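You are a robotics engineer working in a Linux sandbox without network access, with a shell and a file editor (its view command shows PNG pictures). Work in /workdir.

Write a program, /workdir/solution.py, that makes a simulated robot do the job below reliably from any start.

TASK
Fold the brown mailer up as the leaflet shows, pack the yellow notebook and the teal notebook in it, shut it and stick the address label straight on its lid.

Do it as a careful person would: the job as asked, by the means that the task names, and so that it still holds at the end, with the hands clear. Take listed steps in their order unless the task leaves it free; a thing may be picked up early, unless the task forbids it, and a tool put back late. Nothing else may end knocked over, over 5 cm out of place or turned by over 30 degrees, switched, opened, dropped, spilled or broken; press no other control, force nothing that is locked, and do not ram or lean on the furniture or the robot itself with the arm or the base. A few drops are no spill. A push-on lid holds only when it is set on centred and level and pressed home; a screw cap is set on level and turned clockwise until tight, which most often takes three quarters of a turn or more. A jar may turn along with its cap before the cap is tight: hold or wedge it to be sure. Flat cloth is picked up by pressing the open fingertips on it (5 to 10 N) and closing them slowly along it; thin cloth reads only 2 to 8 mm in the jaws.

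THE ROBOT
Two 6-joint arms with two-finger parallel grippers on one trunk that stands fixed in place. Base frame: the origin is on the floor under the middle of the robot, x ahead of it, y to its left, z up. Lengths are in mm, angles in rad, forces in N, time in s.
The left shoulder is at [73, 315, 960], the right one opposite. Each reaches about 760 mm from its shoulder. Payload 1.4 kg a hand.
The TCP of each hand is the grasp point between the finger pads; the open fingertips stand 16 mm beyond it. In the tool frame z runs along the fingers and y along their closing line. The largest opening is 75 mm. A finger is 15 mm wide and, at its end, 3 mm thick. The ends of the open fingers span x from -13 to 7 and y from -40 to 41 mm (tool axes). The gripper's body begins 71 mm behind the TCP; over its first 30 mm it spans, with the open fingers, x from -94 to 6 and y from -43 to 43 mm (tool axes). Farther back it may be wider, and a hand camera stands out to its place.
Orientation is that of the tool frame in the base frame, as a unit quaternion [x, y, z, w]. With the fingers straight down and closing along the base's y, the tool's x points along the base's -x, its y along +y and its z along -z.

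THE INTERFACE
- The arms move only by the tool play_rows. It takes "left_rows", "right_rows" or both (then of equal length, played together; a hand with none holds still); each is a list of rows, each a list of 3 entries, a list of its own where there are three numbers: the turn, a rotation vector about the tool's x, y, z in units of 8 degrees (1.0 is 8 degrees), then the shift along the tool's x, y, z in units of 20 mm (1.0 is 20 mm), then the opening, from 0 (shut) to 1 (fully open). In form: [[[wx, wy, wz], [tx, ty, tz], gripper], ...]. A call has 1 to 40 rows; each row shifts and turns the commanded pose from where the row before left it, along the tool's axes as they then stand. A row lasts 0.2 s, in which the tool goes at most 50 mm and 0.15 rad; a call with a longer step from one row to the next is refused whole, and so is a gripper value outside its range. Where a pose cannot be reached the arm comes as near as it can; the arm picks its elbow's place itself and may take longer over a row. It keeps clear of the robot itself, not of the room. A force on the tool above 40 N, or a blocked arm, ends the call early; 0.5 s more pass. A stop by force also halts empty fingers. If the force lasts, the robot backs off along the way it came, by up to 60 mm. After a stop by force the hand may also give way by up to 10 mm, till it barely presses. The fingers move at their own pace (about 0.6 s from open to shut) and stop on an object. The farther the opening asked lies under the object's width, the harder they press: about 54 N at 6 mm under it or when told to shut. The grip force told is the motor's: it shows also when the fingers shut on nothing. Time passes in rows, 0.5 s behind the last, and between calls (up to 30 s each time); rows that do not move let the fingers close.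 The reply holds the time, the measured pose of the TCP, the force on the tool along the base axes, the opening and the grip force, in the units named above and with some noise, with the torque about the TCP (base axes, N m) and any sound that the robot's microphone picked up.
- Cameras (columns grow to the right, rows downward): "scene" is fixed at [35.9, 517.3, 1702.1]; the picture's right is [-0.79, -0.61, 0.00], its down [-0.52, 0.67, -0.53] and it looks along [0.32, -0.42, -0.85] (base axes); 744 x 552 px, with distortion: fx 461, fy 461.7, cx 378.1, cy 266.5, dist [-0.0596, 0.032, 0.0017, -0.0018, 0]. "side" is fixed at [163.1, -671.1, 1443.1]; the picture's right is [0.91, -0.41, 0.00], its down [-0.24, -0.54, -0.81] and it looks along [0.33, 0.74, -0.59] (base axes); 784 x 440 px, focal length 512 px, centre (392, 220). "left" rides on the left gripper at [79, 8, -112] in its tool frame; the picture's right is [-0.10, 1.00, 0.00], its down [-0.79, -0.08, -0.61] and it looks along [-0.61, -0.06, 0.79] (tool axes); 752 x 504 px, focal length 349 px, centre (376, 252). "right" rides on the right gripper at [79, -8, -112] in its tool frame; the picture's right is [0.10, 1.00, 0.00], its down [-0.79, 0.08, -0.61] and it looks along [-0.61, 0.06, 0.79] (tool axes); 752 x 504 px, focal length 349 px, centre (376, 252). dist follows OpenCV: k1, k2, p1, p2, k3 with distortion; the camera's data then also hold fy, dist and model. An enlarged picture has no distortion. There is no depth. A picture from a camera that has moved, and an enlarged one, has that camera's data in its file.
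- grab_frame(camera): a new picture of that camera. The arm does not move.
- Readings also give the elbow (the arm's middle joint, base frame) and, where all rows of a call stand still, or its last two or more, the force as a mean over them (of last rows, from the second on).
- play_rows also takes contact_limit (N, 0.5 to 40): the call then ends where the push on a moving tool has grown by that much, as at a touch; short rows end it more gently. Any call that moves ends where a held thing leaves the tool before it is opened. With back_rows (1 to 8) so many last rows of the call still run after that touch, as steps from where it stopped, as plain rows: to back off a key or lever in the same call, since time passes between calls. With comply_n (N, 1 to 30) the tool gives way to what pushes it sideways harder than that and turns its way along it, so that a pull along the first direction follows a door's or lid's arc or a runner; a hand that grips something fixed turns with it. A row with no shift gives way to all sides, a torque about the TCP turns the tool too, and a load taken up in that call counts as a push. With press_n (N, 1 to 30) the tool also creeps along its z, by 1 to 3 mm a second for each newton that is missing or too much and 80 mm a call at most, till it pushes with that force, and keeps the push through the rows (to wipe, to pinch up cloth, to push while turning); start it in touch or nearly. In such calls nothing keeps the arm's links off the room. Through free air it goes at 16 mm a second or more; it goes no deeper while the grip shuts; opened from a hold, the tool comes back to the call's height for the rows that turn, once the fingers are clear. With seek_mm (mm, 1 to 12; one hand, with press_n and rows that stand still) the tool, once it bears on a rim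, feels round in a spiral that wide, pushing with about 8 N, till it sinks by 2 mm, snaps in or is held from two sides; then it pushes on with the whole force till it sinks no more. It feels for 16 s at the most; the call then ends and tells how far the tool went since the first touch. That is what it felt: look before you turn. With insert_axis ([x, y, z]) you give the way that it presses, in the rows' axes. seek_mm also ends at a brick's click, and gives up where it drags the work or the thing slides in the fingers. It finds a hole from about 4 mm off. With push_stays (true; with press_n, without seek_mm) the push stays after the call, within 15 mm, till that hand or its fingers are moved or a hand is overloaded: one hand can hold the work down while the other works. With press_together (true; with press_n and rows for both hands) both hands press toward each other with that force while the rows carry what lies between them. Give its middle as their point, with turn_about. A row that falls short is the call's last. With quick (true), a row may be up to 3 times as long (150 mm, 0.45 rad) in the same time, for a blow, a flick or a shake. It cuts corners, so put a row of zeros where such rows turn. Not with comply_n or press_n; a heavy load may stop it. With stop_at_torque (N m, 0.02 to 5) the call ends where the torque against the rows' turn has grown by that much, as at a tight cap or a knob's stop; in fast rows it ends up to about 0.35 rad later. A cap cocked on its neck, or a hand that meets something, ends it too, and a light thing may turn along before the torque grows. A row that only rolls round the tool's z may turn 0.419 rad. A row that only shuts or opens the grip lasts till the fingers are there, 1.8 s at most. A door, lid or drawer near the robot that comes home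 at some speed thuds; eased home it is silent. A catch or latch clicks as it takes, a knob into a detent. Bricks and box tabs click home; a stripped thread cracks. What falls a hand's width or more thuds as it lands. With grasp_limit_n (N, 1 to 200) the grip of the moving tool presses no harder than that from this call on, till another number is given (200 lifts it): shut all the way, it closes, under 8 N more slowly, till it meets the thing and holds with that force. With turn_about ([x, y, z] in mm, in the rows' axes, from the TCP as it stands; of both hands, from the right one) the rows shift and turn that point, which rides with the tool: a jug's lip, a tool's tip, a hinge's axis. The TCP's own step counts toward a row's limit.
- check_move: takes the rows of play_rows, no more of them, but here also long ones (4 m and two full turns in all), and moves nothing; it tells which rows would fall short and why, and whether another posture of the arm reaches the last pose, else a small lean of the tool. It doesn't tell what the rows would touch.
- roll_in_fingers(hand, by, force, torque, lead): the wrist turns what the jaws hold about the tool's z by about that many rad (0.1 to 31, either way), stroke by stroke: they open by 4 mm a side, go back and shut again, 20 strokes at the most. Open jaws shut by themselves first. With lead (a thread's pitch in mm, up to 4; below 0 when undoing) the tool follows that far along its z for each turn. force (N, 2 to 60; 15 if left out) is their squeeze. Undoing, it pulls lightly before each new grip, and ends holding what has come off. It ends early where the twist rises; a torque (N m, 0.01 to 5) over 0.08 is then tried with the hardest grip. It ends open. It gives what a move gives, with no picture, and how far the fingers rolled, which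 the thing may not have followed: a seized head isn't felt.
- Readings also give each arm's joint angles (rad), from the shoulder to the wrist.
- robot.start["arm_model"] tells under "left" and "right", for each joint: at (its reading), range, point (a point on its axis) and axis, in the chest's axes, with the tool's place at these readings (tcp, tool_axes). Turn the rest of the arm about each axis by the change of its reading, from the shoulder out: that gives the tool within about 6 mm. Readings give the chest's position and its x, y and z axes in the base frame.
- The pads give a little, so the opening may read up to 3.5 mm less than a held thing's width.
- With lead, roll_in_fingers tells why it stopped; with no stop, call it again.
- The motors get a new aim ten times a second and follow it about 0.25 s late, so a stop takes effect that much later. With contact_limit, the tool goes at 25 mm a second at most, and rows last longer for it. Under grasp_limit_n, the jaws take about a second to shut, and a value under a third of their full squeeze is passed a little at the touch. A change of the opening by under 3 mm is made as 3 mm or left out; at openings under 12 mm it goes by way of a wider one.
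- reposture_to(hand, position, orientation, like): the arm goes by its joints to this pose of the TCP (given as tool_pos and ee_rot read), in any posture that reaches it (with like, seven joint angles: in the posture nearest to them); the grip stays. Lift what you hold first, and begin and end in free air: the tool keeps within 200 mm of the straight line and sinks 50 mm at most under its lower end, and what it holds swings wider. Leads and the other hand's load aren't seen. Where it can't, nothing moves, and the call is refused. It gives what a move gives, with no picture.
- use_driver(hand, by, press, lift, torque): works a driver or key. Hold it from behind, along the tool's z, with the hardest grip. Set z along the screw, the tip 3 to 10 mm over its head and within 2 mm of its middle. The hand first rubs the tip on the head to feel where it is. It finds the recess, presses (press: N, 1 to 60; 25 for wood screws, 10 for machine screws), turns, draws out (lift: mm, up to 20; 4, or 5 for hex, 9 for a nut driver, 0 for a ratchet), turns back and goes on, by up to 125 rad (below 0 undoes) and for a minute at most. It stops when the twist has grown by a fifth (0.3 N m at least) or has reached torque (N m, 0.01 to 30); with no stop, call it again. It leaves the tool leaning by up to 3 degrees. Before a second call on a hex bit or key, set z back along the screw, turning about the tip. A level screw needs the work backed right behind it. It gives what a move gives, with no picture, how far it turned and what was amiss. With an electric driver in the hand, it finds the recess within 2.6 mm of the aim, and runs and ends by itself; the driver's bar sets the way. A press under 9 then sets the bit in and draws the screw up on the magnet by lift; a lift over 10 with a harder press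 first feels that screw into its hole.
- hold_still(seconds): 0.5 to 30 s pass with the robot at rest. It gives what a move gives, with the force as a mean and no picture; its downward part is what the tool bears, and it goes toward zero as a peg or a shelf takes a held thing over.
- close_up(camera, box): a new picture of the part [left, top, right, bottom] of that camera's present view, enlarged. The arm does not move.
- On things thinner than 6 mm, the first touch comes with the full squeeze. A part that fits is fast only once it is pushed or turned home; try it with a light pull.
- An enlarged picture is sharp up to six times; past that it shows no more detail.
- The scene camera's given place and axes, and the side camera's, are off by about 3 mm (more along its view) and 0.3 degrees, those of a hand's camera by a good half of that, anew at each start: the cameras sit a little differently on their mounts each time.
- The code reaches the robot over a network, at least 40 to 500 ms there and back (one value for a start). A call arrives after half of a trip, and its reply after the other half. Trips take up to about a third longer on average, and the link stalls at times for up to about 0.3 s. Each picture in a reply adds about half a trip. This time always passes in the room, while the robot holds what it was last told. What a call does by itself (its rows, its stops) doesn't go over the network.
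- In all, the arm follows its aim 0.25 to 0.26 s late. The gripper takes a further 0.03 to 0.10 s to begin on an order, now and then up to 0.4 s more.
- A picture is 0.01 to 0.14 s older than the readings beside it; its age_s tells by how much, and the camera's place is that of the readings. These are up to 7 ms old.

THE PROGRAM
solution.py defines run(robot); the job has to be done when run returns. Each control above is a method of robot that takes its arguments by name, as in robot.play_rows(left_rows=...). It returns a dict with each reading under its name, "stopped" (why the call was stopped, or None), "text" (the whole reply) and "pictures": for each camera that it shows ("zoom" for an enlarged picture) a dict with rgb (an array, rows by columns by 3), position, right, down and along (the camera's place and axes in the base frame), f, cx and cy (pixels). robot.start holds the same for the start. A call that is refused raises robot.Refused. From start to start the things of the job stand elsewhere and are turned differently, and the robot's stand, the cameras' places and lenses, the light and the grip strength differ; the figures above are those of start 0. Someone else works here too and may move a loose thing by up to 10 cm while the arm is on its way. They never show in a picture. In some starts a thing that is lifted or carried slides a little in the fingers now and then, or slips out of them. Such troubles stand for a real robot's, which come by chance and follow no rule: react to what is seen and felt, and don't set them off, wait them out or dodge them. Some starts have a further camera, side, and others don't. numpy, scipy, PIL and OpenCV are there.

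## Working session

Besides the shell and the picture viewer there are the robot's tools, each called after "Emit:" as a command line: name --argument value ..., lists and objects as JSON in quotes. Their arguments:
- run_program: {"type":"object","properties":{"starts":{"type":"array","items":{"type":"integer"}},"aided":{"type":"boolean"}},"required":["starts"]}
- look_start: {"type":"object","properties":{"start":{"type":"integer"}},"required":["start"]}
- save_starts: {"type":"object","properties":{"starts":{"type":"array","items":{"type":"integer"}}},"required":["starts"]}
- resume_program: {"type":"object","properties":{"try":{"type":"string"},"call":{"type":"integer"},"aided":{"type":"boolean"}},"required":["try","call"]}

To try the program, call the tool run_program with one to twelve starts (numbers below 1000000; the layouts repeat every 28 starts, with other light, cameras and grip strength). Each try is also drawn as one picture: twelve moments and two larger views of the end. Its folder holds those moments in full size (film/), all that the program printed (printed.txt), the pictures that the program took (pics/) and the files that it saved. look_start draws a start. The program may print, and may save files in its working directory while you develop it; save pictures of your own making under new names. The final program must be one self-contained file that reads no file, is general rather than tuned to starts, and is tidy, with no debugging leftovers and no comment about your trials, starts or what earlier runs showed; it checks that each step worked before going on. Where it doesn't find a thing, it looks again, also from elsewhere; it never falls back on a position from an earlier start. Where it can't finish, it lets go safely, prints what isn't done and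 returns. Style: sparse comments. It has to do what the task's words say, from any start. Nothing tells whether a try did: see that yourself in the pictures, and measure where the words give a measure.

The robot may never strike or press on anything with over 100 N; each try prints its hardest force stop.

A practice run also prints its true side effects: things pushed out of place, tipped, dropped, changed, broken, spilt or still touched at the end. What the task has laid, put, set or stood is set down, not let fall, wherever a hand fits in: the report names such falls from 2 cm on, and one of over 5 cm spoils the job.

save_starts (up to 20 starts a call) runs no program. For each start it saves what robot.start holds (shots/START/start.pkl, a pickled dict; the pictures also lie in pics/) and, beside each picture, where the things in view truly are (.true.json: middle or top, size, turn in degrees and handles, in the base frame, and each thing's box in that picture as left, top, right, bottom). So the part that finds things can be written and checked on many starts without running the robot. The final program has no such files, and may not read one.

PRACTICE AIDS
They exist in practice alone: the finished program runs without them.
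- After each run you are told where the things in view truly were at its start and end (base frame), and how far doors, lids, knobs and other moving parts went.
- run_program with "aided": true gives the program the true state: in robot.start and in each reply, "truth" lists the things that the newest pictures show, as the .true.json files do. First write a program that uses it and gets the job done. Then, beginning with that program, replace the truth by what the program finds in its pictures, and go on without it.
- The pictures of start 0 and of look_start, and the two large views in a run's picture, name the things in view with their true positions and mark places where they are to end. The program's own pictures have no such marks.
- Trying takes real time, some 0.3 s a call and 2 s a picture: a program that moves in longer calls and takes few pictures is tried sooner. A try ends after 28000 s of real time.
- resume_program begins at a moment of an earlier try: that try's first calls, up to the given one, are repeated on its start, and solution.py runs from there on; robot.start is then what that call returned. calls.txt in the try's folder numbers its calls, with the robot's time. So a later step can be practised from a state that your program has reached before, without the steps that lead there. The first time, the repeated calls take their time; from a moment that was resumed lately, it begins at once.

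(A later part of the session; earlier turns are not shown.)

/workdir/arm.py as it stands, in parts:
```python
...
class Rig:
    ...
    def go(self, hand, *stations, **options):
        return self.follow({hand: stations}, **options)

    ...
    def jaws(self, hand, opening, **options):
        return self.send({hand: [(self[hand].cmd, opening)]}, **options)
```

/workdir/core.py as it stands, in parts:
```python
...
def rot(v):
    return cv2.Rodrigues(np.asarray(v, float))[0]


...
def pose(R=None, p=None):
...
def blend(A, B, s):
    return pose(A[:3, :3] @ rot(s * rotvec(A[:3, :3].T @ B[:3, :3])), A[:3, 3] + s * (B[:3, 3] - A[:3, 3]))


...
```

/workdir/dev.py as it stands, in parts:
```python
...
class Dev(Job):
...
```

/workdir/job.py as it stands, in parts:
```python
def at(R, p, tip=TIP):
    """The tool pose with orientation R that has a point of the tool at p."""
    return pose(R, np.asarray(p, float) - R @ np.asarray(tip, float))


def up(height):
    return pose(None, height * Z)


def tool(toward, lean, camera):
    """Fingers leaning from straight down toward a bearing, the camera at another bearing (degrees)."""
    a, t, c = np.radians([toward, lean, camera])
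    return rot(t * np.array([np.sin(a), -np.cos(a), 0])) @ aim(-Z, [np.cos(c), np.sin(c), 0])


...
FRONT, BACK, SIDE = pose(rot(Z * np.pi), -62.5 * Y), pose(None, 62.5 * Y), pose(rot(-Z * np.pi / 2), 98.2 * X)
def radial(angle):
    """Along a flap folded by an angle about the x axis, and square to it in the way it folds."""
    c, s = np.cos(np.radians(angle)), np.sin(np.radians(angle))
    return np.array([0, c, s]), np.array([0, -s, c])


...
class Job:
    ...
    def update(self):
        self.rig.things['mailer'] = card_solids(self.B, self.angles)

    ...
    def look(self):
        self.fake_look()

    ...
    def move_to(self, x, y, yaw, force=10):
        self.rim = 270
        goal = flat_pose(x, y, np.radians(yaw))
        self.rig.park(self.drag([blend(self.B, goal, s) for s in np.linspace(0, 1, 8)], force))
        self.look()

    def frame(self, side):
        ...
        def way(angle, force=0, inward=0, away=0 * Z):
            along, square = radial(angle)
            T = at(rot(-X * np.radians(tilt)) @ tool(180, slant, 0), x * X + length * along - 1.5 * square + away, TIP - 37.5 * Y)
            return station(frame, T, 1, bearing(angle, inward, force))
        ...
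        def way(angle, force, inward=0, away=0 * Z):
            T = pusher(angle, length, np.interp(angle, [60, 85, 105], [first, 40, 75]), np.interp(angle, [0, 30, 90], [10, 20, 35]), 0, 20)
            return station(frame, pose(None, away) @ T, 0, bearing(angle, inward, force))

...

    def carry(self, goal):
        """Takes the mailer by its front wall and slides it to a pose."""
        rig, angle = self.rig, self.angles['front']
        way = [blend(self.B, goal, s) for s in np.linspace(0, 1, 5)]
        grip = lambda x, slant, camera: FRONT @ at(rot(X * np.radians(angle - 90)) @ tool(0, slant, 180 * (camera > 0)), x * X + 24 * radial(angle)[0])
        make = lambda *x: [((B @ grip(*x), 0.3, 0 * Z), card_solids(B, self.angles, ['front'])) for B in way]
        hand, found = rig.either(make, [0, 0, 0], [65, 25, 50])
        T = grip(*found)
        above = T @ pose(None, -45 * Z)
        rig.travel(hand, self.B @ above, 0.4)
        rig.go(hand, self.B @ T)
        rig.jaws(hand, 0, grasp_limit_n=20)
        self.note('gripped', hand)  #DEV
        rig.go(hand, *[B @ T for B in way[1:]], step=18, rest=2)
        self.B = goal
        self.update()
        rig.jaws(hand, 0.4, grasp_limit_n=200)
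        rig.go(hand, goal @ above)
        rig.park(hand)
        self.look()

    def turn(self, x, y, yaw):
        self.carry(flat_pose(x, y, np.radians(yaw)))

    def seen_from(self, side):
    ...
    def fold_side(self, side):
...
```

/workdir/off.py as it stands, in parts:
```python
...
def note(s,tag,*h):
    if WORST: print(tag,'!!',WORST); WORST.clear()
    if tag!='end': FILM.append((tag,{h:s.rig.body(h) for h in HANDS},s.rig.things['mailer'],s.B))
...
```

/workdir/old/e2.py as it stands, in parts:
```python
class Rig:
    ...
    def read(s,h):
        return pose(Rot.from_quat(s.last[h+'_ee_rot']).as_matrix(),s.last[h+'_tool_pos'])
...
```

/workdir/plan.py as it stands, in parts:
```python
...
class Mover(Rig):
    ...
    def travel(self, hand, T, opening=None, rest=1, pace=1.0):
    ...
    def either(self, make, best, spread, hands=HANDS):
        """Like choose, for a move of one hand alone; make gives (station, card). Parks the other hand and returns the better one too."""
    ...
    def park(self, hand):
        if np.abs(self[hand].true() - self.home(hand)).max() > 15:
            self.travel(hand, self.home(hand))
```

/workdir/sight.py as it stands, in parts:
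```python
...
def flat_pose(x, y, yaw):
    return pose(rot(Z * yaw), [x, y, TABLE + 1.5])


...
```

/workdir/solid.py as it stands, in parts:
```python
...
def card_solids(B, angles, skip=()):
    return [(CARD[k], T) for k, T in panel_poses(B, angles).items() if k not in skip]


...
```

```bash
cd /workdir && cat vis.py sight.py
```

```text
def camera_pose(pic):
    U, _, V = np.linalg.svd(np.column_stack([pic['right'], pic['down'], pic['along']]))
    return pose(U @ V, pic['position'])


class View:
    """One picture with its camera; T is the camera's pose (right, down, along)."""

    def __init__(self, pic, gain=None):
        self.rgb = np.asarray(pic['rgb'], np.float32)
        self.T = camera_pose(pic)
        self.f = np.array([pic['f'], pic.get('fy') or pic['f']])
        self.c = np.array([pic['cx'], pic['cy']]) - 0.5
        self.dist = pic.get('dist')
        self.h, self.w = self.rgb.shape[:2]
        self.gain = self.balance() if gain is None else gain
        self.rgb = self.rgb * self.gain.astype(np.float32)
        r, g, b = cv2.GaussianBlur(self.rgb, (0, 0), 0.7).transpose(2, 0, 1)
        self.warm, self.light = r - b, (r + g + b) / 3
        self.card = (r - b > 0.24 * r) & (r - b < 0.66 * r) & (g > 0.62 * r) & (g < 0.9 * r) & (r > 45)

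    def balance(self):
        px = self.rgb[::4, ::4].reshape(-1, 3)
        hi, lo = px.max(1), px.min(1)
        grey = px[(hi - lo < 0.24 * hi) & (hi > 70) & (hi < 250)]
        if len(grey) < 200:
            return np.ones(3)
        grey = grey[grey[:, 1] >= np.percentile(grey[:, 1], 40)]
        return np.median(grey[:, 1:2] / grey, axis=0)

    def cover(self, parts, pad):
        """Where the solids show in the picture."""
        mask = np.zeros((self.h, self.w), np.uint8)
        for solid, T in parts:
            C = apply(inv(self.T) @ T, solid.points)
            C = C[C[:, 2] > 25]
            if len(C) > 2:
                cv2.fillConvexPoly(mask, cv2.convexHull(np.int32(C[:, :2] / C[:, 2:] * self.f + self.c)), 1)
        return cv2.dilate(mask, np.ones((2 * pad + 1, 2 * pad + 1))).astype(np.float32)

    def project(self, P, T=None):
        T = self.T if T is None else T
        C = (np.asarray(P, float) - T[:3, 3]) @ T[:3, :3]
        xy = C[..., :2] / np.maximum(C[..., 2:], 1)
        if self.dist is not None:
            k1, k2, p1, p2, k3 = self.dist
            x, y = xy[..., 0], xy[..., 1]
            r2 = x * x + y * y
            g = 1 + k1 * r2 + k2 * r2 ** 2 + k3 * r2 ** 3
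            xy = np.stack([x * g + 2 * p1 * x * y + p2 * (r2 + 2 * x * x), y * g + p1 * (r2 + 2 * y * y) + 2 * p2 * x * y], -1)
        return xy * self.f + self.c

    def inside(self, uv, pad=0):
        return (uv[..., 0] >= pad) & (uv[..., 0] < self.w - 1 - pad) & (uv[..., 1] >= pad) & (uv[..., 1] < self.h - 1 - pad)


def sample(image, uv, border=0):
    uv = np.clip(uv, -1e4, 1e4).astype(np.float32)
    flat = uv.reshape(-1, uv.shape[-2], 2) if uv.ndim > 2 else uv[None]
    out = cv2.remap(image.astype(np.float32), flat[..., 0], flat[..., 1], cv2.INTER_LINEAR, borderValue=(border,) * 4)
    return out.reshape(uv.shape[:-1] + image.shape[2:])


def nudge(T, d):
    """T turned by d[:3] (rad) and shifted by d[3:] (mm), both in its own axes."""
    return T @ pose(rot(d[:3]), d[3:])


def solve(residual, x, steps, prior=None, scale=1.0, rounds=3):
    """Robust Gauss-Newton; prior is (mean, sigma). Returns the estimate and its information matrix."""
    x = np.array(x, float)
    mean, sigma = prior if prior is not None else (x.copy(), np.asarray(steps) * 1e4)
    for _ in range(rounds):
        r = residual(x)
        J = np.column_stack([(residual(x + e * s) - r) / s for e, s in zip(np.eye(len(x)), steps)])
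        w = 1 / (1 + (r / scale) ** 2) ** 2 / scale ** 2
        H = J.T @ (J * w[:, None]) + np.diag(1 / np.asarray(sigma) ** 2)
        x -= np.linalg.solve(H, J.T @ (w * r) + (x - mean) / np.asarray(sigma) ** 2)
    return x, H


def _cut_edges(step=4.0):
    """Points on the cut edges of each panel, with the outward direction there."""
    out = {}
    for name, (_, _, _, poly) in PANELS.items():
        pts, nrm = [], []
        for a, b in zip(poly, np.roll(poly, -1, 0)):
            L = np.linalg.norm(b - a)
            n = np.cross((b - a) / L, Z)
            k = max(1, int(L / step))
            for p in a + (b - a) * (np.arange(k)[:, None] + 0.5) / k:
                probe = tuple((p + 0.6 * n)[:2])
                if all(cv2.pointPolygonTest(o[3][:, :2].astype(np.float32), probe, False) < 0 for o in PANELS.values()):
                    pts.append(p)
                    nrm.append(n)
        out[name] = (np.reshape(pts, (-1, 3)), np.reshape(nrm, (-1, 3)))
    return out


CUT = _cut_edges()


def _flat_outline():
    P = np.vstack([c[0] for c in CUT.values()])
    N = np.vstack([c[1] for c in CUT.values()])
    ax, ay = np.abs(P[:, 0]), np.abs(P[:, 1])
    keep = ~((ax < 150) & (ay > 61) & (ay < 67)) & ~((ax > 198) & (np.abs(ay - 33) < 14))
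    return P[keep] + 1.5 * Z, N[keep]


FLAT, FLAT_OUT = _flat_outline()


def find_edges(view, signal, uv, normal, reach, least):
    """Offsets along the normals (px) of the steepest fall of signal, and whether there is one."""
    t = np.arange(-reach - 1, reach + 1.1, 0.5 if reach < 8 else 1.0)
    line = uv[:, None] + t[None, :, None] * normal[:, None]
    v = sample(signal, line)
    fall = (v[:, :-2] - v[:, 2:]) / (t[2] - t[0])
    fall[(sample(view.hidden, line[:, 1:-1], 1) > 0.01)] = 0
    i = np.argmax(fall * (1 - 0.5 * (t[1:-1] / (reach + 1)) ** 2), 1).clip(1, fall.shape[1] - 2)
    k = np.arange(len(uv))
    a, b, c = fall[k, i - 1], fall[k, i], fall[k, i + 1]
    shift = np.clip((a - c) / np.minimum(a - 2 * b + c, -1e-6) / 2, -1, 1)
    return t[1:-1][i] + shift * (t[1] - t[0]), (b > least) & (a != 0) & (c != 0)


def plane(z, x=(-100, 1100), y=(-700, 700), mm=4.0):
    xs, ys = np.meshgrid(np.arange(*x, mm), np.arange(*y, mm))
    return np.stack([xs, ys, np.full(xs.shape, z)], -1)


def flat_pose(x, y, yaw):
    return pose(rot(Z * yaw), [x, y, TABLE + 1.5])


def yaw_of(T):
    return np.arctan2(T[1, 0], T[0, 0])


def find_flat_blank(views):
    """Rough pose of the flat blank, and how well it matches (1 is a perfect match in one view)."""
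    grid, n = plane(TABLE), 82
    seen = sum(sample(np.where(v.hidden > 0, 0, 2.0 * v.card - 1), v.project(grid)) for v in views)
    best = (-np.inf, None)
    for yaw in np.radians(np.arange(0, 360, 3)):
        shape = np.zeros((2 * n + 1, 2 * n + 1), np.uint8)
        for *_, outline in PANELS.values():
            cv2.fillPoly(shape, [np.int32(((outline @ rot(Z * yaw).T)[:, :2] / 4 + n) * 16)], 1, shift=4)
        shape = 2 * shape.astype(np.float32) - cv2.dilate(shape, cv2.getStructuringElement(cv2.MORPH_ELLIPSE, (13, 13)))
        score = cv2.matchTemplate(seen, shape, cv2.TM_CCORR) / np.abs(shape).sum()
        i, j = np.unravel_index(score.argmax(), score.shape)
        if score[i, j] > best[0]:
            best = (score[i, j], flat_pose(*grid[i + n, j + n, :2], yaw))
    return best


def across(view, P, along, out, T=None):
    """Picture positions of edge points, with the edges' normals there that point to the side of out."""
    uv = view.project(P, T)
    t = view.project(P + along, T) - uv
    n = np.c_[t[:, 1], -t[:, 0]] / np.maximum(np.linalg.norm(t, axis=1, keepdims=True), 1e-6)
    return uv, n * np.where(((view.project(P + out, T) - uv) * n).sum(1, keepdims=True) < 0, -1, 1)


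def match_outline(view, B, T, reach):
    """The flat blank's outline in a view: model points, where they show, and the normals."""
    out = FLAT_OUT @ B[:3, :3].T
    uv, n = across(view, apply(B, FLAT), np.cross(Z, out), out, T)
    shift, ok = find_edges(view, view.warm, uv, n, reach, 5 if view.f[0] < 600 else 3)
    ok &= view.inside(uv, 3)
    return FLAT[ok], (uv + shift[:, None] * n)[ok], n[ok]


def align(view, B, reaches):
    """Matches the outline while the camera is let go where the picture says."""
    T = view.T
    for reach in reaches:
        P, seen, n = match = match_outline(view, B, T, reach)
        if len(P) < 30:
            return None
        miss = lambda d: ((view.project(apply(B, P), nudge(T, d)) - seen) * n).sum(1)
        d, _ = solve(miss, np.zeros(6), [1e-4] * 3 + [0.05] * 3, (np.zeros(6), [0.03] * 3 + [6] * 3), max(reach / 2, 1))
        good = (np.abs(miss(d)) < 1.2).sum()
        T = nudge(T, d)
    return match if good > max(60, 0.7 * len(P)) else None


class Eyes:
    """Takes pictures with true camera poses, and learns those poses from the flat blank."""

    def __init__(self, rig):
        self.rig, self.robot = rig, rig.robot
        self.fixed = {c: View(p) for c, p in rig.robot.start['pictures'].items() if c not in HANDS}
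        self.offsets = {c: np.eye(4) for c in self.fixed}

    def shoot(self, camera, around=None, size=260.0):
        """A new view; of a fixed camera enlarged about a point, if one is given."""
        rig = self.rig
        if around is not None and camera in self.fixed:
            whole = self.fixed[camera]
            T = self.offsets[camera] @ whole.T
            half = max(size * whole.f[0] / np.linalg.norm(around - T[:3, 3]), 45) * np.array([1, 0.8])
            uv = np.clip(whole.project(around, T), half, [whole.w, whole.h] - half)
            box = np.clip(np.r_[uv - half, uv + half], 0, [whole.w, whole.h] * 2)
            view = View(self.robot.close_up(camera=camera, box=[int(v) for v in box])['pictures']['zoom'], whole.gain)
        else:
            view = View(self.robot.grab_frame(camera=camera)['pictures'][camera])
        view.camera, view.told = camera, view.T
        if camera in HANDS:
            view.q = rig[camera].loaded()
        self.place(view)
        view.parts = [part for h in HANDS for part in rig.body(h, opening=rig[h].width / 75)[:9 if h == camera else None]]
        view.hidden = view.cover(view.parts, 4)
        return view

    def place(self, view):
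        view.T = self.rig[view.camera].camera(view.q) if view.camera in HANDS else self.offsets[view.camera] @ view.told

    def look_pose(self, hand, target, direction, distance, turn):
        """The tool pose from which the free part of the hand's picture shows the target."""
        R = aim(direction, [np.cos(turn), np.sin(turn), 0]) @ rot(Y * 0.33)
        return pose(R, target - unit(direction) * distance - R @ self.rig[hand].mount[:3, 3])

    def tour(self, hand, target, count):
        """Poses that show the target from postures as different as can be."""
        rig, arm, found = self.rig, self.rig[hand], []
        around = rig.around(hand)
        for _ in range(3000):
            way = np.r_[RANDOM.uniform(-0.9, 0.9, 2), -1]
            T = self.look_pose(hand, target + RANDOM.uniform(-40, 40, 3) * [1, 1, 0], way, RANDOM.uniform(270, 400), RANDOM.uniform(0, 2 * np.pi))
            if len(found) < 70 and arm.slack(T) > 0.15 and rig.room(hand, arm.joints_for(T), 0, around) >= 25:
                found.append((arm.joints_for(T), T))
        chosen = [(arm.q, None)]
        for _ in range(min(count, len(found))):
            chosen.append(max(found, key=lambda f: min(np.linalg.norm((f[0] - c[0]) * [2, 2, 2, 1, 1, 0.7]) for c in chosen)))
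        order, left = chosen[:1], chosen[1:]
        while left:
            order.append(left.pop(int(np.argmin([np.abs(c[0] - order[-1][0]).sum() for c in left]))))
        return [T for _, T in order[1:]]

    def fit_arm(self, hand, B, matches):
        arm = self.rig[hand]
        miss = lambda e: np.concatenate([((v.project(apply(B, P), arm.camera(v.q, e)) - seen) * n).sum(1) for v, (P, seen, n) in matches])
        for scale in (30, 6, 2):
            arm.errors, _ = solve(miss, arm.errors, arm.SIGMA * 1e-3, (np.zeros(18), arm.SIGMA), scale)

    def fit_all(self, B, matches):
        """Both arms' errors, the fixed cameras and the blank's pose together."""
        rig, cameras = self.rig, list(self.fixed)

        def unpack(x):
            moves = {c: nudge(self.fixed[c].T, x[39 + 6 * i:45 + 6 * i]) @ inv(self.fixed[c].T) for i, c in enumerate(cameras)}
            return flat_pose(*x[36:39]), dict(zip(HANDS, (x[:18], x[18:36]))), moves

        def miss(x):
            B, errors, moves = unpack(x)
            at = lambda v: rig[v.camera].camera(v.q, errors[v.camera]) if v.camera in HANDS else moves[v.camera] @ v.told
            return np.concatenate([((v.project(apply(B, P), at(v)) - seen) * n).sum(1) for v, (P, seen, n) in matches])

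        sigma = np.r_[Arm.SIGMA, Arm.SIGMA, 100, 100, 1, ([0.006] * 3 + [3, 3, 6]) * len(cameras)]
        mean = np.r_[np.zeros(36), B[:2, 3], yaw_of(B), np.zeros(6 * len(cameras))]
        x = np.r_[rig['left'].errors, rig['right'].errors, mean[36:]]
        for scale in (12, 3):
            x, _ = solve(miss, x, sigma * 1e-3, (mean, sigma), scale)
        B, errors, self.offsets = unpack(x)
        for h in HANDS:
            rig[h].errors, rig[h].goal = errors[h], None
        return B, np.median(np.abs(miss(x)))

    def calibrate(self):
        """Returns the blank's pose and the views taken."""
        rig = self.rig
        rig.things['unseen'] = [(block((200, 900), (-600, 600), (700, 865), 40), np.eye(4)), (block((620, 900), (-600, 600), (700, 1020), 40), np.eye(4))]
        for h in HANDS:
            rig.park(h)
        views = [self.shoot(c) for c in (*self.fixed, *HANDS)]
        score, B = find_flat_blank(views)
        if score < 0.5:
            raise Stuck('the flat mailer is not in sight')
        middle, matches = apply(B, [0, 50, 0]), []
        for c in self.fixed:
            views.append(self.shoot(c, middle, 310))
            matches.append((views[-1], align(views[-1], B, (24, 16, 10, 6, 4, 3))))
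        for h in HANDS:
            mine = []
            for T in self.tour(h, middle, 9):
                rig.travel(h, T, 0, rest=3)
                views.append(self.shoot(h))
                match = align(views[-1], B, (40, 30, 20, 12, 8, 5, 3, 2)[2 * (len(mine) > 2):])
                if match:
                    mine.append((views[-1], match))
                    self.fit_arm(h, B, mine)
                print('cal', h, match and len(match[0]))  #DEV
            if len(mine) < 4:
                raise Stuck(f'the {h} camera does not show the mailer well enough')
            matches += mine
            rig.park(h)
        B, miss = self.fit_all(B, [m for m in matches if m[1]])
        for view in views:
            self.place(view)
        B, miss = self.fit_all(B, [(v, match_outline(v, B, v.T, 3)) for v in views])
        print('cal', B[:2, 3], np.degrees(yaw_of(B)), miss)  #DEV
        for view in views:
            self.place(view)
        del rig.things['unseen']
        return B, views
```

```bash
cd /workdir && cat dev.py off.py mk.py st.py n.sh show.py draw.py ut.py
```

```text
import pickle, time, io, base64, zlib, traceback
_out=[]
def print(*a): _out.append(' '.join(str(x) for x in a))
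class Log:
    def __init__(s,robot):
        s.r=robot; s.start=robot.start; s.Refused=robot.Refused; s.n=0; s.truth={}; s.fresh=set(); s.log=[('start',{},s.strip(robot.start))]
    def strip(s,r):
        s.fresh={t['name'] for t in r.get('truth',[])}
        for t in r.get('truth',[]): s.truth[t['name']]=t
        d={k:v for k,v in r.items() if k!='pictures'}
        d['pictures']={c:{k:v for k,v in p.items() if k!='rgb'} for c,p in r.get('pictures',{}).items()}
        return d
    def __getattr__(s,n):
        f=getattr(s.r,n)
        def g(**k):
            r=f(**k); s.n+=1
            for l in r.get('text','').split('\n'):
                if 'out of reach' in l or 'sound' in l or 'stopped' in l or 'heard' in l: print(f'  [{s.n}]',l[:12],'..',l[-110:])
            s.log.append((n,k,s.strip(r))); return r
        return g
def freeze(obj):
    class P(pickle.Pickler):
        def persistent_id(s,o):
            if isinstance(o,Log): return 'robot'
            if isinstance(o,type) and globals().get(o.__name__) is o and o is not Rot: return 'c'+o.__name__
            if isinstance(o,np.ndarray) and o.size>150000: return 'big'
    b=io.BytesIO(); P(b,4).dump(obj); return zlib.compress(b.getvalue())
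def thaw(data,robot):
    class U(pickle.Unpickler):
        def persistent_load(s,p): return robot if p=='robot' else None if p=='big' else globals()[p[1:]]
    return U(io.BytesIO(zlib.decompress(data))).load()
SHORT={'front wall':'front','back wall':'back','lid':'lid','tuck flap':'tuck'}
for _s,_t in (('right','R'),('left','L')):
    SHORT.update({_s+' '+a:b+_t for a,b in (('front ear','fear'),('back ear','bear'),('outer wall','outer'),('wall top','top'),('inner wall','inner'),('lid wing','wing'))})
def true_state(truth,fresh=None):
    m=truth['brown mailer']; A={}; P=[[0,0,0]]; Q=[m['centre']]
    for k,t in truth.items():
        if k[13:] in SHORT: A[SHORT[k[13:]]]=t['now']
    for k,t in truth.items():
        n=SHORT.get(k[13:])
        if n and PANELS[n][0]=='floor' and (fresh is None or k in fresh): P.append(PANELS[n][1]); Q.append(t['pivot'])
    P,Q=np.array(P,float),np.array(Q,float); y0=np.radians(m['yaw'])
    x,_=solve(lambda x:(apply(flat_pose(*x),P)-Q)[:,:2].ravel(),[*m['centre'][:2],y0],[.1,.1,.001],(np.r_[m['centre'][:2],y0],[9,9,.015]),scale=1)
    return flat_pose(*x),A
def felt(a):
    links=a.links(a.q); tip=apply(links[-1]@a.tool,TIP)
    J=np.array([np.cross(T[:3,:3]@ax,tip-apply(T,p))/1000 for T,ax,p in zip(links,a.axes,a.points)])
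    tau=a.STIFF*(a.ik(a.cmd)[0]-a.q-a.DRAG*a.way); w=1/(a.STIFF*a.DRAG)
    return np.linalg.lstsq(J*w[:,None],tau*w,rcond=None)[0]
class Dev(Job):
    G=np.eye(4); CAMS=('scene','side')
    def note(s,tag,*hands):
        r=s.rig.robot; rep=s.rig.reply; t=f"{tag} #{r.n} t={rep['t']:.0f}"
        if 'brown mailer' in r.truth:
            B,A=true_state(r.truth,r.fresh); B=s.G@B; m=r.truth['brown mailer']
            t+=f" B=({B[0,3]:.1f},{B[1,3]:.1f},{np.degrees(yaw_of(B)):.1f}"+(f" z{m['centre'][2]:.0f} t{m['tilt']}" if m['tilt'] or m['centre'][2]>762 else '')+") "
            old=s.__dict__.setdefault('said',{})
            t+=' '.join(f'{k}={v:.0f}' for k,v in A.items() if abs(v-old.get(k,0))>.9); old.update({k:v for k,v in A.items() if abs(v-old.get(k,0))>.9})
        for h in hands:
            a=s.rig[h]; R=s.B[:3,:3]
            e=(apply(a.true(),TIP)-apply(a.goal,TIP))@R if a.goal is not None else None
            t+=f" |{h[0]} e={e} F={felt(a)@R} w={a.width:.0f}"
        print(t)
    def now(s):
        r=s.rig.robot
        if 'Fake' not in str(type(r.r)):
            B,A=true_state(r.truth,r.fresh); s.B=s.G@B; s.angles.update(A); s.update()
        return s.angles
    def snap(s,p=(0,30,30),size=260,cams=('scene','side')):
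        for c in cams:
            if c in s.eyes.fixed or c in HANDS: s.eyes.shoot(c,apply(s.B,p),size)
    def fake_look(s):
        s.snap(size=330,cams=s.CAMS); r=s.rig.robot
        B,A=true_state(r.truth,r.fresh); s.B=s.G@B; s.angles.update(A); s.update()
    def fake_survey(s):
        r=s.rig.robot; s.snap(size=600); T=r.truth; s.G=s.B@inv(true_state(T)[0])
        f=lambda t:s.G@pose(rot(Z*np.radians(t['yaw'])),t['centre'])
        if 'sample holder' in T: s.rig.things['holder']=[(block((-52,52),(-60,60),(-16,17)),f(T['sample holder'])),(block((-35,35),(-73,73),(-8,86)),f(T['sample holder']))]
        if 'address label' in T: s.rig.things['feeder']=[(block((-60,60),(-45,100),(-75,1)),f(T['address label']))]
        s.update()
_shoot=Eyes.shoot
def shoot(eyes,camera,*a,**k):
    v=_shoot(eyes,camera,*a,**k); r=eyes.robot
    SHOTS.append(dict(n=r.n,camera=camera,T=v.T,gain=v.gain,q={h:(eyes.rig[h].q,eyes.rig[h].width,eyes.rig[h].errors) for h in HANDS},truth=dict(r.truth),fresh=r.fresh))
    return v
SHOTS=[]; Eyes.shoot=shoot
def run(robot):
    robot=Log(robot); job=None
    try:
        if STATE:
            job,robot.n,robot.truth,done=thaw(base64.b64decode(STATE),robot); job.rig.take(robot.start); robot.strip(robot.start)
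        else: job,done=Dev(robot),[]
        for step in STEPS[STEPS.index(done[-1])+1 if done else 0:]:
            print('==',step); t=time.time(); eval('job.'+step+('' if '(' in step else '()')); done.append(step)
            job.rig.take(robot.hold_still(seconds=.5)); job.note(f'done {time.time()-t:.0f}s')
            open(f'ck_{len(done)}_{robot.n}.pkl','wb').write(freeze((job,robot.n,robot.truth,done)))
    except Exception: print(traceback.format_exc()[-900:])
    finally:
        pickle.dump(robot.log,open('log.pkl','wb')); pickle.dump((SHOTS,job and job.G),open('shots.pkl','wb')); open('notes.txt','w').write('\n'.join(_out)+'\n')
"""off.py steps.py [run# [start] ck#] : dry run from a checkpoint"""
import sys,os,pickle,glob,json,mk,builtins
ck=mk.find(sys.argv[2:]) if __name__=='__main__' else None
from draw import *
exec(mk.source(sys.argv[1] if __name__=='__main__' else 'st.py',ck)); print=builtins.print
FAKE=globals().get('FAKE',[])
Arm.bent=lambda a:a.goal if a.goal is not None else a.true()
class Fake:
    Refused=Exception
    def __init__(s,start): s.start=start; s.r=dict(start,stopped=None,text=''); s.r.pop('truth',None); s.T={}
    def play_rows(s,**k):
        r=s.r=dict(s.r)
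        for h in HANDS:
            T=s.T.setdefault(h,Chain(h).fk(np.delete(r[h+'_joint angles'],2)))
            for w,t,g in k.get(h+'_rows',[]):
                if np.linalg.norm(t)*20>50.01 or np.linalg.norm(w)*np.radians(8)>.1501: print('  !! ROW TOO LONG',h)
                T=T@pose(rot(np.radians(8)*np.array(w)),20*np.array(t)); r[h+'_gripper_width']=75*g
            s.T[h]=T; r[h+'_joint angles']=np.insert(PL[h][0] if h in PL else Chain(h).ik(T)[0],2,0)
        r['t']+=.7+.2*len(k.get('left_rows') or k.get('right_rows')); return r
    def hold_still(s,**k): return s.r
PL={}; CM={}; WORST={}; BAD={}; FILM=[]
_drive=Rig.drive
def drive(rig,plans,*a,**k):
    for h in HANDS: PL.setdefault(h,(rig[h].q,rig[h].grip))
    for i in range(len(next(iter(plans.values())))):
        for h in plans: PL[h]=plans[h][i][:2]
        S={h:rig.body(h,*PL[h]) for h in HANDS}
        for h in plans: CM[h]=rig[h].command(plans[h][i][0],plans[h][i][2],0)
        C={h:hand_solids(rig[h],CM.get(h,rig[h].cmd),PL[h][1],whole=True) for h in HANDS}
        v={'hands':(gap(S['left'],S['right']),10),'cmd hands':(gap(C['left'],C['right']),5),'cmd stand':(min(gap(C[h][:17],STAND) for h in plans),5),'cmd margin':(min(100*rig[h].margin(CM[h]) for h in plans),2)}
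        for h in plans:
            v.update({f'{h} {n}':(gap(S[h][:17],p),10) for n,p in rig.things.items() if n!='mailer'})
            v.update({h+' table':(lowest(S[h])-760,-.5),h+' slack':(100*rig[h].slack(rig[h].true(PL[h][0]+rig[h].sag(PL[h][0]))),8)})
        for n,(x,lim) in v.items():
            if x<lim:
                if x<WORST.get(n,99): BAD[n]=(S,rig.things.get('mailer',[]))
                WORST[n]=round(float(min(x,WORST.get(n,99))),1)
    return _drive(rig,plans,*a,**k)
Rig.drive=drive
def note(s,tag,*h):
    if WORST: print(tag,'!!',WORST); WORST.clear()
    if tag!='end': FILM.append((tag,{h:s.rig.body(h) for h in HANDS},s.rig.things['mailer'],s.B))
def shot(tag,S,M,B,view): return draw([(S['left'][:17]+S['left'][20:],(200,120,90)),(S['right'][:17]+S['right'][20:],(110,190,110)),(M,(110,160,215))],B,view,title=tag)
Dev.now=lambda s:s.angles; Dev.note=note; Dev.snap=lambda *a,**k:None; Dev.look=Dev.fake_look=lambda s,*a,**k:(s.angles.update(FAKE.pop(0) if FAKE else {}),s.update())
def why(rig,hand,station,mate,card):
    a=rig[hand]; T=inv(a.stand(a.errors))@station[0]; q=a.ik(T)[0]-a.errors[:6]; m=np.minimum(q-a.LO,a.HI-q)
    real,told=rig.bodies(hand,station)
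    v={f'j{m.argmin()+1}':100*m.min(),'reach':100*(q[2]-.55) if a.ik(T)[1]<0 else -31-a.ik(T)[1]}
    v.update({n:gap(real[:17]+real[20:],p) for n,p in rig.things.items() if n!='mailer'})
    v.update(mate=gap(real[:17]+real[20:],mate[0]),cmdmate=gap(told[:19],mate[1][:19]),cmdstand=gap(told[:17],STAND),self=gap(told[:13],told[17:20]),table=lowest(real[8:17])-755,
        twist=200*(.42-np.linalg.norm(rotvec(real[8][1][:3,:3].T@told[8][1][:3,:3]))))
    for c in card: v['card '+[k for k in CARD if CARD[k].corners.shape==c[0].corners.shape and np.allclose(CARD[k].corners,c[0].corners)][0]]=5+2*gap(real[:17],[c])
    return {k:round(float(x)) for k,x in v.items() if x<12}
_fit=Mover.fit
def fit(rig,hand,make,best,spread):
    mark,x=_fit(rig,hand,make,best,spread)
    w=[why(rig,hand,*m) for m in make(*x)]
    if any(w): print('    why',w)
    return mark,x
Mover.fit=fit
def revive(ck):
    d=os.path.dirname(ck); n=int(ck[:-4].split('_')[-1]); L=pickle.load(open(d+'/log.pkl','rb'))
    robot=Log(Fake(L[0][2])); job,_,robot.truth,done=thaw(open(ck,'rb').read(),robot); robot.r.__init__(job.rig.reply); PL.clear(); CM.clear()
    robot.r.T={h:job.rig[h].cmd for h in HANDS}
    return job,done
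if __name__=='__main__':
    job,done=revive(ck)
    for step in STEPS[STEPS.index(done[-1])+1:]:
        t=time.time(); eval('job.'+step+('' if '(' in step else '()')); job.note('end'); print('==',step,f"{time.time()-t:.1f}s cpu, t={job.rig.reply['t']:.0f}")
    V=eval(os.environ.get('V','[(-60,25),(0,0),(-90,89)]'))
    if 'F' in os.environ: sheet([shot(*f,v) for f in eval('FILM['+os.environ['F']+']') for v in V],max(3,len(V)) if len(V)>1 else 4)
    elif BAD: sheet([shot(n,*b,job.B,v) for n,b in list(BAD.items())[:3] for v in V])
"""mk.py steps.py [run# [start] ck#]  -> solution.py"""
import sys,glob,base64
SRC='core model vis arm solid plan sight job'.split()
def source(steps,ck=None):
    st=base64.b64encode(open(ck,'rb').read()).decode() if ck else ''
    return ''.join(open(f'/workdir/{f}.py').read() for f in SRC+['dev'])+open(steps).read()+f'\nSTATE={st!r}\n'
def find(args):
    if not args: return None
    run=f'runs/{int(args[0]):03d}_'+(f'start{args[1]}' if len(args)>2 else '*')
    return glob.glob(f'{run}/ck_{args[-1]}_*.pkl')[0]
if __name__=='__main__':
    ck=find(sys.argv[2:]); open('solution.py','w').write(source(sys.argv[1],ck))
    if ck: print('try',ck.split('/')[1],'call',ck[:-4].split('_')[-1])
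STEPS=['calibrate','fake_survey','sides','pry_front','fold_back','fold_front','turn(400,35,-90)','fold_side(1)','fold_side(-1)']
Dev.sides=lambda s:setattr(s,'side',1 if s.B[0,0]<0 else -1)
FAKE=[{},{},{'outerR':12},{'outerR':90,'topR':90,'innerR':90,'front':85,'back':85,'fearR':90,'bearR':90},{},{'outerL':12},{}]
for d in $(ls -d /workdir/runs/$(ls /workdir/runs | tail -1 | cut -c1-3)_*); do echo "## $d"; python3 - $d/notes.txt <<'P'
import sys,re
last=None
for l in open(sys.argv[1]):
    l=re.sub(r' t=\d+','',l.rstrip()); m=re.search(r'B=\([^)]*\)',l)
    if m:
        if m[0]==last: l=l.replace(m[0],'')
        last=m[0]
    print(re.sub(r' +',' ',l).replace('[ ','['))
P
done
import sys,glob,cv2,numpy as np
from ut import grid
run=sorted(glob.glob('/workdir/runs/%s*'%(sys.argv[1] if sys.argv[1]!='l' else '')))[-1]
fs=[f for f in sorted(glob.glob(run+'/pics/*.png')) if '/000_' not in f]
if len(sys.argv)>2: fs=eval('fs['+sys.argv[2]+']') if ':' in sys.argv[2] else [fs[int(i)] for i in sys.argv[2].split(',')]
c=int(sys.argv[3]) if len(sys.argv)>3 else 3
W=int(sys.argv[4]) if len(sys.argv)>4 else 560
ims=[]
for f in fs:
    im=cv2.imread(f); im=(255*(im/255)**.75).astype(np.uint8); k=min(W/im.shape[1],W*.74/im.shape[0]); im=cv2.resize(im,None,fx=k,fy=k,interpolation=cv2.INTER_AREA)
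    o=np.zeros((int(W*.74)+1,W+1,3),np.uint8); o[:im.shape[0],:im.shape[1]]=im; cv2.putText(o,f.split('/')[-1][:-4],(5,18),0,.6,(0,0,255),2); ims.append(o)
cv2.imwrite('/workdir/v/a.jpg',grid(ims,c)); print(run,len(fs))
import numpy as np,cv2
from scipy.spatial import ConvexHull
def draw(groups,B,view=(-60,30),size=420,span=520,centre=(0,20,70),title=''):
    """groups: [(parts,colour)], seen in frame B from bearing/elevation"""
    a,e=np.radians(view); d=np.array([np.cos(a)*np.cos(e),np.sin(a)*np.cos(e),np.sin(e)]); r=np.array([-np.sin(a),np.cos(a),0]); u=np.cross(d,r)
    M=np.array([r,-u,d]); k=size/span; im=np.full((size,size,3),245,np.uint8); zb=np.full((size,size),-1e9); Bi=np.linalg.inv(B)
    for parts,col in groups:
        for s,T in parts:
            D=Bi@T; P=(s.corners@D[:3,:3].T+D[:3,3]-centre)@M.T; h=ConvexHull(P)
            for tri,eq in zip(h.simplices,h.equations):
                if eq[2]<=1e-3: continue
                q=P[tri,:2]*k+size/2; x0,y0=np.clip(q.min(0).astype(int)-1,0,size); x1,y1=np.clip(q.max(0).astype(int)+2,0,size)
                if x1<=x0 or y1<=y0: continue
                m=np.zeros((y1-y0,x1-x0),np.uint8); cv2.fillConvexPoly(m,np.int32((q-[x0,y0])*16),1,shift=4); yy,xx=np.nonzero(m); yy+=y0; xx+=x0
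                z=np.minimum(-(eq[0]*(xx-size/2)/k+eq[1]*(yy-size/2)/k+eq[3])/eq[2],P[tri,2].max()); ok=z>zb[yy,xx]
                zb[yy[ok],xx[ok]]=z[ok]; im[yy[ok],xx[ok]]=np.array(col)*(.62+.38*eq[:3]@[-.35,-.6,.72])
    cv2.putText(im,title,(4,14),0,.5,(0,0,0)); return im
def sheet(ims,c=3,name='v/a.jpg'):
    ims=list(ims)
    while len(ims)%c: ims.append(ims[0]*0+255)
    cv2.imwrite('/workdir/'+name,np.vstack([np.hstack(ims[i:i+c]) for i in range(0,len(ims),c)]))
import json,glob,pickle,numpy as np,cv2
np.set_printoptions(precision=1,suppress=True,linewidth=200)
def loadpic(path):
    p=json.load(open(path[:-4]+'.json'))
    p={k:(np.array(v,float) if isinstance(v,list) else v) for k,v in p.items()}
    p['rgb']=cv2.imread(path)[:,:,::-1].copy()
    return p
def start(n): return pickle.load(open(f'/workdir/shots/{n}/start.pkl','rb'))
def truth(n):
    th={}
    for f in glob.glob(f'/workdir/shots/{n}/pics/*.true.json'):
        for t in json.load(open(f))['things']: th[t['name']]=t
    return th
def project(p,X):
    X=np.asarray(X,float)-p['position']
    z=X@p['along']; x=X@p['right']/z; y=X@p['down']/z
    if 'dist' in p:
        k1,k2,p1,p2,k3=p['dist']; r2=x*x+y*y; g=1+k1*r2+k2*r2*r2+k3*r2**3
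        x,y=x*g+2*p1*x*y+p2*(r2+2*x*x), y*g+p1*(r2+2*y*y)+2*p2*x*y
    uv=np.stack([p['f']*x+p['cx'],p.get('fy',p['f'])*y+p['cy']],-1)
    uv[z<=0]=-1e4
    return uv
def ortho(p,o,ex,ey,w,h):
    u,v=np.meshgrid(np.arange(w),np.arange(h))
    X=np.array(o)+u[...,None]*np.array(ex)+v[...,None]*np.array(ey)
    uv=project(p,X).astype(np.float32)
    return cv2.remap(p['rgb'],uv[...,0],uv[...,1],cv2.INTER_CUBIC)
def save(n,im): cv2.imwrite('/workdir/v/'+n,np.ascontiguousarray(im[:,:,::-1]))
def grid(ims,c):
    ims=list(ims)
    while len(ims)%c: ims.append(ims[0]*0)
    return np.vstack([np.hstack(ims[i:i+c]) for i in range(0,len(ims),c)])
def plot(xs,ys,cols=None,title='',size=(330,250),line=False):
    im=np.full((size[1],size[0],3),255,np.uint8); xs=np.asarray(xs,float); ys=np.asarray(ys,float)
    x0,x1,y0,y1=xs.min(),xs.max()+1e-9,ys.min(),ys.max()+1e-9
    pts=np.c_[45+(xs-x0)/(x1-x0)*(size[0]-55),size[1]-25-(ys-y0)/(y1-y0)*(size[1]-50)].astype(int)
    for i,p in enumerate(pts): cv2.circle(im,p,3,(0,0,0) if cols is None else ((255,0,0) if cols[i]>0 else (0,0,255)),-1)
    if line: cv2.polylines(im,[pts],False,(100,100,100))
    for t,p in ((title,(60,14)),('%.2f'%y1,(0,28)),('%.2f'%y0,(0,size[1]-22)),('%.2f'%x0,(40,size[1]-5)),('%.2f'%x1,(size[0]-45,size[1]-5))): cv2.putText(im,t,p,0,.45,(0,0,0))
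    return im
```

View /workdir/start0/pics/000_scene.png

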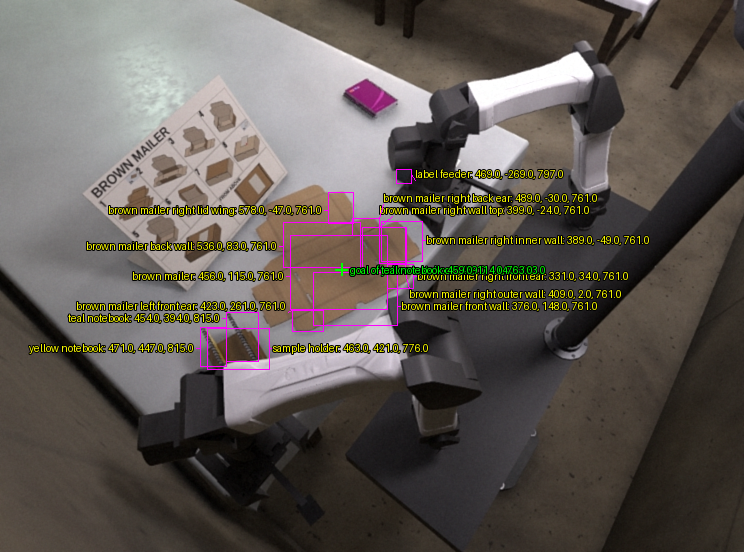

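```bash
cd /workdir && ls runs | tail -12; ls runs/043_start19; grep -ril "sampler" runs/*/*.txt | head; cat runs/043_start19/notes.txt | tail -30
```

```text
034_start15
035_start15
036_start15
037_start15
038_start15
039_start12
039_start19
040_start19
041_start19
042_start19
043_start19
044_start19
calls.txt
ck_3_51.pkl
ck_4_61.pkl
ck_5_106.pkl
ck_6_127.pkl
film
film.png
log.pkl
notes.txt
pics
printed.txt
shots.pkl
solution.py
pried #86 t=188 B=(404.8,120.0,162.6) lid=14 back=25 tuck=3 |r e=[-2.6 -7.9 -0.7] F=[-0.  -2.  -0.3] w=0
off #87 t=190 B=(404.8,120.0,162.6) lid=-1 back=5 tuck=1 |r e=[-1.8 -0.3  0.1] F=[ 0.5 -0.3 -0.7] w=0
under #90 t=193 B=(404.8,120.0,162.6)  |r e=[-0.6  1.  -0.7] F=[ 0.3 -0.2 -0.4] w=0 |l e=[ 1.1 -2.  -6.8] F=[  0.3   0.4 -17.2] w=0
sweep 18 lag -0 rho 207/206 R 1.3 #91 t=195 B=(404.8,120.0,162.6) lid=5 back=15
sweep 32 lag 0 rho 205/203 R 1.2 #92 t=198 B=(404.8,120.0,162.6) lid=11 back=24 tuck=2
sweep 46 lag -0 rho 203/201 R 1.3 #93 t=200 B=(404.8,120.0,162.6) lid=13 back=36
sweep 60 lag 0 rho 201/200 R 1.3 #94 t=202 B=(404.8,120.0,162.6) back=50
sweep 74 lag -1 rho 185/184 R 1.3 #95 t=204 B=(404.8,120.0,162.6) back=65
sweep 89 lag 0 rho 169/165 R 1.1 #96 t=206 B=(404.8,120.0,162.6) lid=11 back=80
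sweep 103 lag 0 rho 137/140 R 1.1 #97 t=208 B=(404.8,120.0,162.6) lid=10 back=96
sweep 117 lag 1 rho 136/135 R 1.2 #98 t=210 B=(404.8,120.0,162.6) back=110
sweep 130 lag 0 rho 136/135 R 1.4 #99 t=211 B=(404.8,120.0,162.6) back=124
sweep 143 lag 1 rho 135/135 R 1.5 #100 t=213 B=(404.8,120.0,162.6) bearR=-2 lid=11 back=136
sweep 147 lag 2 rho 135/135 R 1.7 #101 t=214 B=(404.8,120.0,162.6) bearR=-6 lid=12 back=138 tuck=0
over #101 t=214 B=(404.8,120.0,162.6)  |r e=[-1.8  2.2  2.7] F=[ 0.1 -1.7 -1.9] w=0 |l e=[ 1.1 -1.9 -6.7] F=[  0.3   0.4 -17.3] w=0
done 127s #106 t=223 B=(404.8,120.0,162.6) bearR=-1 lid=1 back=71
== fold_front
fit right [ 74.1   3.4 197.7  21.2 -14.9] 20.0
touch #112 t=238 B=(404.8,120.0,162.4)  |l e=[ 1.5  0.5 -0.6] F=[ 0.1  4.1 -0.8] w=0 |r e=[ 3.2  4.6 -3.5] F=[ -0.   -4.4 -25. ] w=0
sweep 32 lag -8 rho 37/42 R 5.0 #113 t=239 B=(404.8,115.2,159.4) front=37
sweep 56 lag 9 rho 36/39 R 4.3 #114 t=241 B=(404.8,115.0,159.4) front=45
sweep 62 lag 3 rho 36/38 R 5.1 #115 t=242 B=(404.8,114.8,159.2) front=56
sweep 75 lag 2 rho 35/38 R 5.3 #116 t=243 B=(404.6,114.6,159.1) front=67
sweep 90 lag 3 rho 36/37 R 5.4 #117 t=244 B=(404.6,114.4,159.1) front=76
sweep 103 lag 4 rho 36/37 R 5.6 #118 t=245 B=(404.3,114.2,158.9) front=87
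sweep 115 lag 3 rho 38/36 R 5.9 #119 t=246 B=(404.3,114.2,158.9) front=100
sweep 128 lag -2 rho 40/36 R 6.1 #120 t=247 B=(404.3,114.2,158.9) front=119
sweep 146 lag 2 rho 40/36 R 6.0 #121 t=248 B=(404.3,114.2,158.9) fearR=-1 front=135 fearL=-1
sweep 146 lag 2 rho 40/36 R 6.2 #122 t=249 B=(404.3,114.2,158.9) fearR=-2 fearL=-2
done 35s #127 t=257 B=(404.3,114.2,158.9) fearR=-1 front=72 fearL=-1
```

```bash
cd /workdir && python - <<'E'
s=open('job.py').read()
a=s.index("    def carry(self, goal):"); b=s.index("    def turn(self")
s=s[:a]+'''    def carry(self, way):
        """Takes the mailer by its front wall and slides it along as much of a way as one stroke allows."""
        rig, angle = self.rig, self.angles['front']
        grip = lambda x, slant, camera, lean: FRONT @ at(rot(X * np.radians(angle - 90 + lean)) @ tool(0, slant, 180 * (camera > 0)), x * X + 24 * radial(angle + lean)[0])
        for n in range(len(way), 1, -1):
            make = lambda *x: [((B @ grip(*x), 0.3, 0 * Z), card_solids(B, self.angles, ['front'])) for B in (way[n - 1], *way[:n - 1])]
            try:
                hand, found = rig.either(make, [0, 0, 0, 10], [65, 25, 50, 12])
                break
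            except Stuck:
                if n == 2:
                    raise
        T = grip(*found)
        above = T @ pose(None, -45 * Z)
        rig.travel(hand, self.B @ above, 0.5)
        rig.go(hand, self.B @ T)
        rig.jaws(hand, 0, grasp_limit_n=20)
        self.note('gripped', hand)  #DEV
        rig.go(hand, *[B @ T for B in way[1:n]], step=18, rest=2)
        self.B = way[n - 1]
        self.update()
        rig.jaws(hand, 0.5, grasp_limit_n=200)
        rig.go(hand, self.B @ above)
        rig.park(hand)
        self.look()
        return n == len(way)

'''+s[b:]
s=s.replace('''        self.carry(flat_pose(x, y, np.radians(yaw)))
''','''        goal = flat_pose(x, y, np.radians(yaw))
        while not self.carry([blend(self.B, goal, s) for s in np.linspace(0, 1, 5)]):
            pass
''')
open('job.py','w').write(s)
E
cat > st.py <<'E'
STEPS=['calibrate','fake_survey','sides','pry_front','fold_back','fold_front','turn(400,35,-90)','fold_side(1)','fold_side(-1)']
Dev.sides=lambda s:setattr(s,'side',1 if s.B[0,0]<0 else -1)
FAKE=[{},{},{'outerR':12},{'outerR':90,'topR':90,'innerR':90,'front':85,'back':85,'fearR':90,'bearR':90},{},{'outerL':12},{}]
E
python off.py st.py 43 6 2>&1 | tail -40
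```

```text
fit left [64.9 -5.7  5.4 22. ] 6.8
    why [{'j6': 7, 'card fearL': 8}, {'reach': 7, 'card fearL': 8}, {'card fearL': 8}, {'card fearL': 8}, {'card fearL': 8}]
fit right [-2.1 12.1  4.3 15.1] -62.2
    why [{}, {'j4': 1, 'reach': -112}, {'j4': 10, 'reach': -73}, {'reach': 2}, {}]
gripped !! {'cmd margin': -13.8, 'left slack': -32.0}
end !! {'left slack': 7.0}
== turn(400,35,-90) 2.8s cpu, t=278
fit right [151.5  33.  221.7   0.2] 20.0
fit right [162.6  19.1 232.    0. ] 20.0
fit left [-44.1  -8.2  37.9  26.8 248.7] 20.0
== fold_side(1) 11.3s cpu, t=347
fit left [145.6  33.  232.1   0.3] 17.2
fit left [148.3  13.4 220.6   0.1] 20.0
fit right [-38.9 -25.9  61.6  21.4 279.2] 20.0
under !! {'left holder': 7.0}
== fold_side(-1) 14.5s cpu, t=421
```

```bash
cd /workdir && python - <<'E'
s=open('job.py').read()
s=s.replace('''            make = lambda *x: [((B @ grip(*x), 0.3, 0 * Z), card_solids(B, self.angles, ['front'])) for B in (way[n - 1], *way[:n - 1])]
''','''            moments = [(way[n - 1], 38), (way[0], 38)] + [(B, 0) for B in way[:n]]
            make = lambda *x: [((up(rise) @ B @ grip(*x), 0.3, 0 * Z), card_solids(B, self.angles, ['front'])) for B, rise in moments]
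''')
s=s.replace("above = T @ pose(None, -45 * Z)","above = up(38) @ T").replace("[0, 0, 0, 10], [65, 25, 50, 12]","[0, 0, 0, 12], [55, 25, 50, 10]")
open('job.py','w').write(s)
E
python off.py st.py 43 6 2>&1 | tail -40
```

```text
fit left [53.1 -6.9  0.8 19. ] 3.0
    why [{'j6': 3}, {'j4': 3, 'reach': 6}, {}, {}, {}, {}, {'j6': 3}]
fit right [-7.1 10.1  0.6 16.8] -62.2
    why [{}, {'j4': -3, 'reach': -112}, {'j4': 3, 'reach': -106}, {'j4': 9, 'reach': -70}, {'reach': -1}, {}, {}]
fit left [-9.1  0.4 24.  13.8] 20.0
fit left [ 0.  0.  0. 12.] 20.0
== turn(400,35,-90) 3.3s cpu, t=295
fit right [140.5  26.  207.    0.1] 20.0
fit right [180.   27.7 241.5   0.1] 20.0
fit left [-47.6 -19.1  38.1  26.2 281.4] 20.0
under !! {'hands': 7.3}
== fold_side(1) 4.3s cpu, t=364
fit left [143.9  35.  233.5   0.3] 17.6
fit left [121.3  14.2 224.9   0. ] 20.0
fit right [-38.7 -28.1  47.5  24.4 255.2] 20.0
under !! {'left holder': 7.0}
== fold_side(-1) 12.2s cpu, t=438
```

```bash
cd /workdir && python mk.py st.py 43 6
```

```text
try 043_start19 call 127
```

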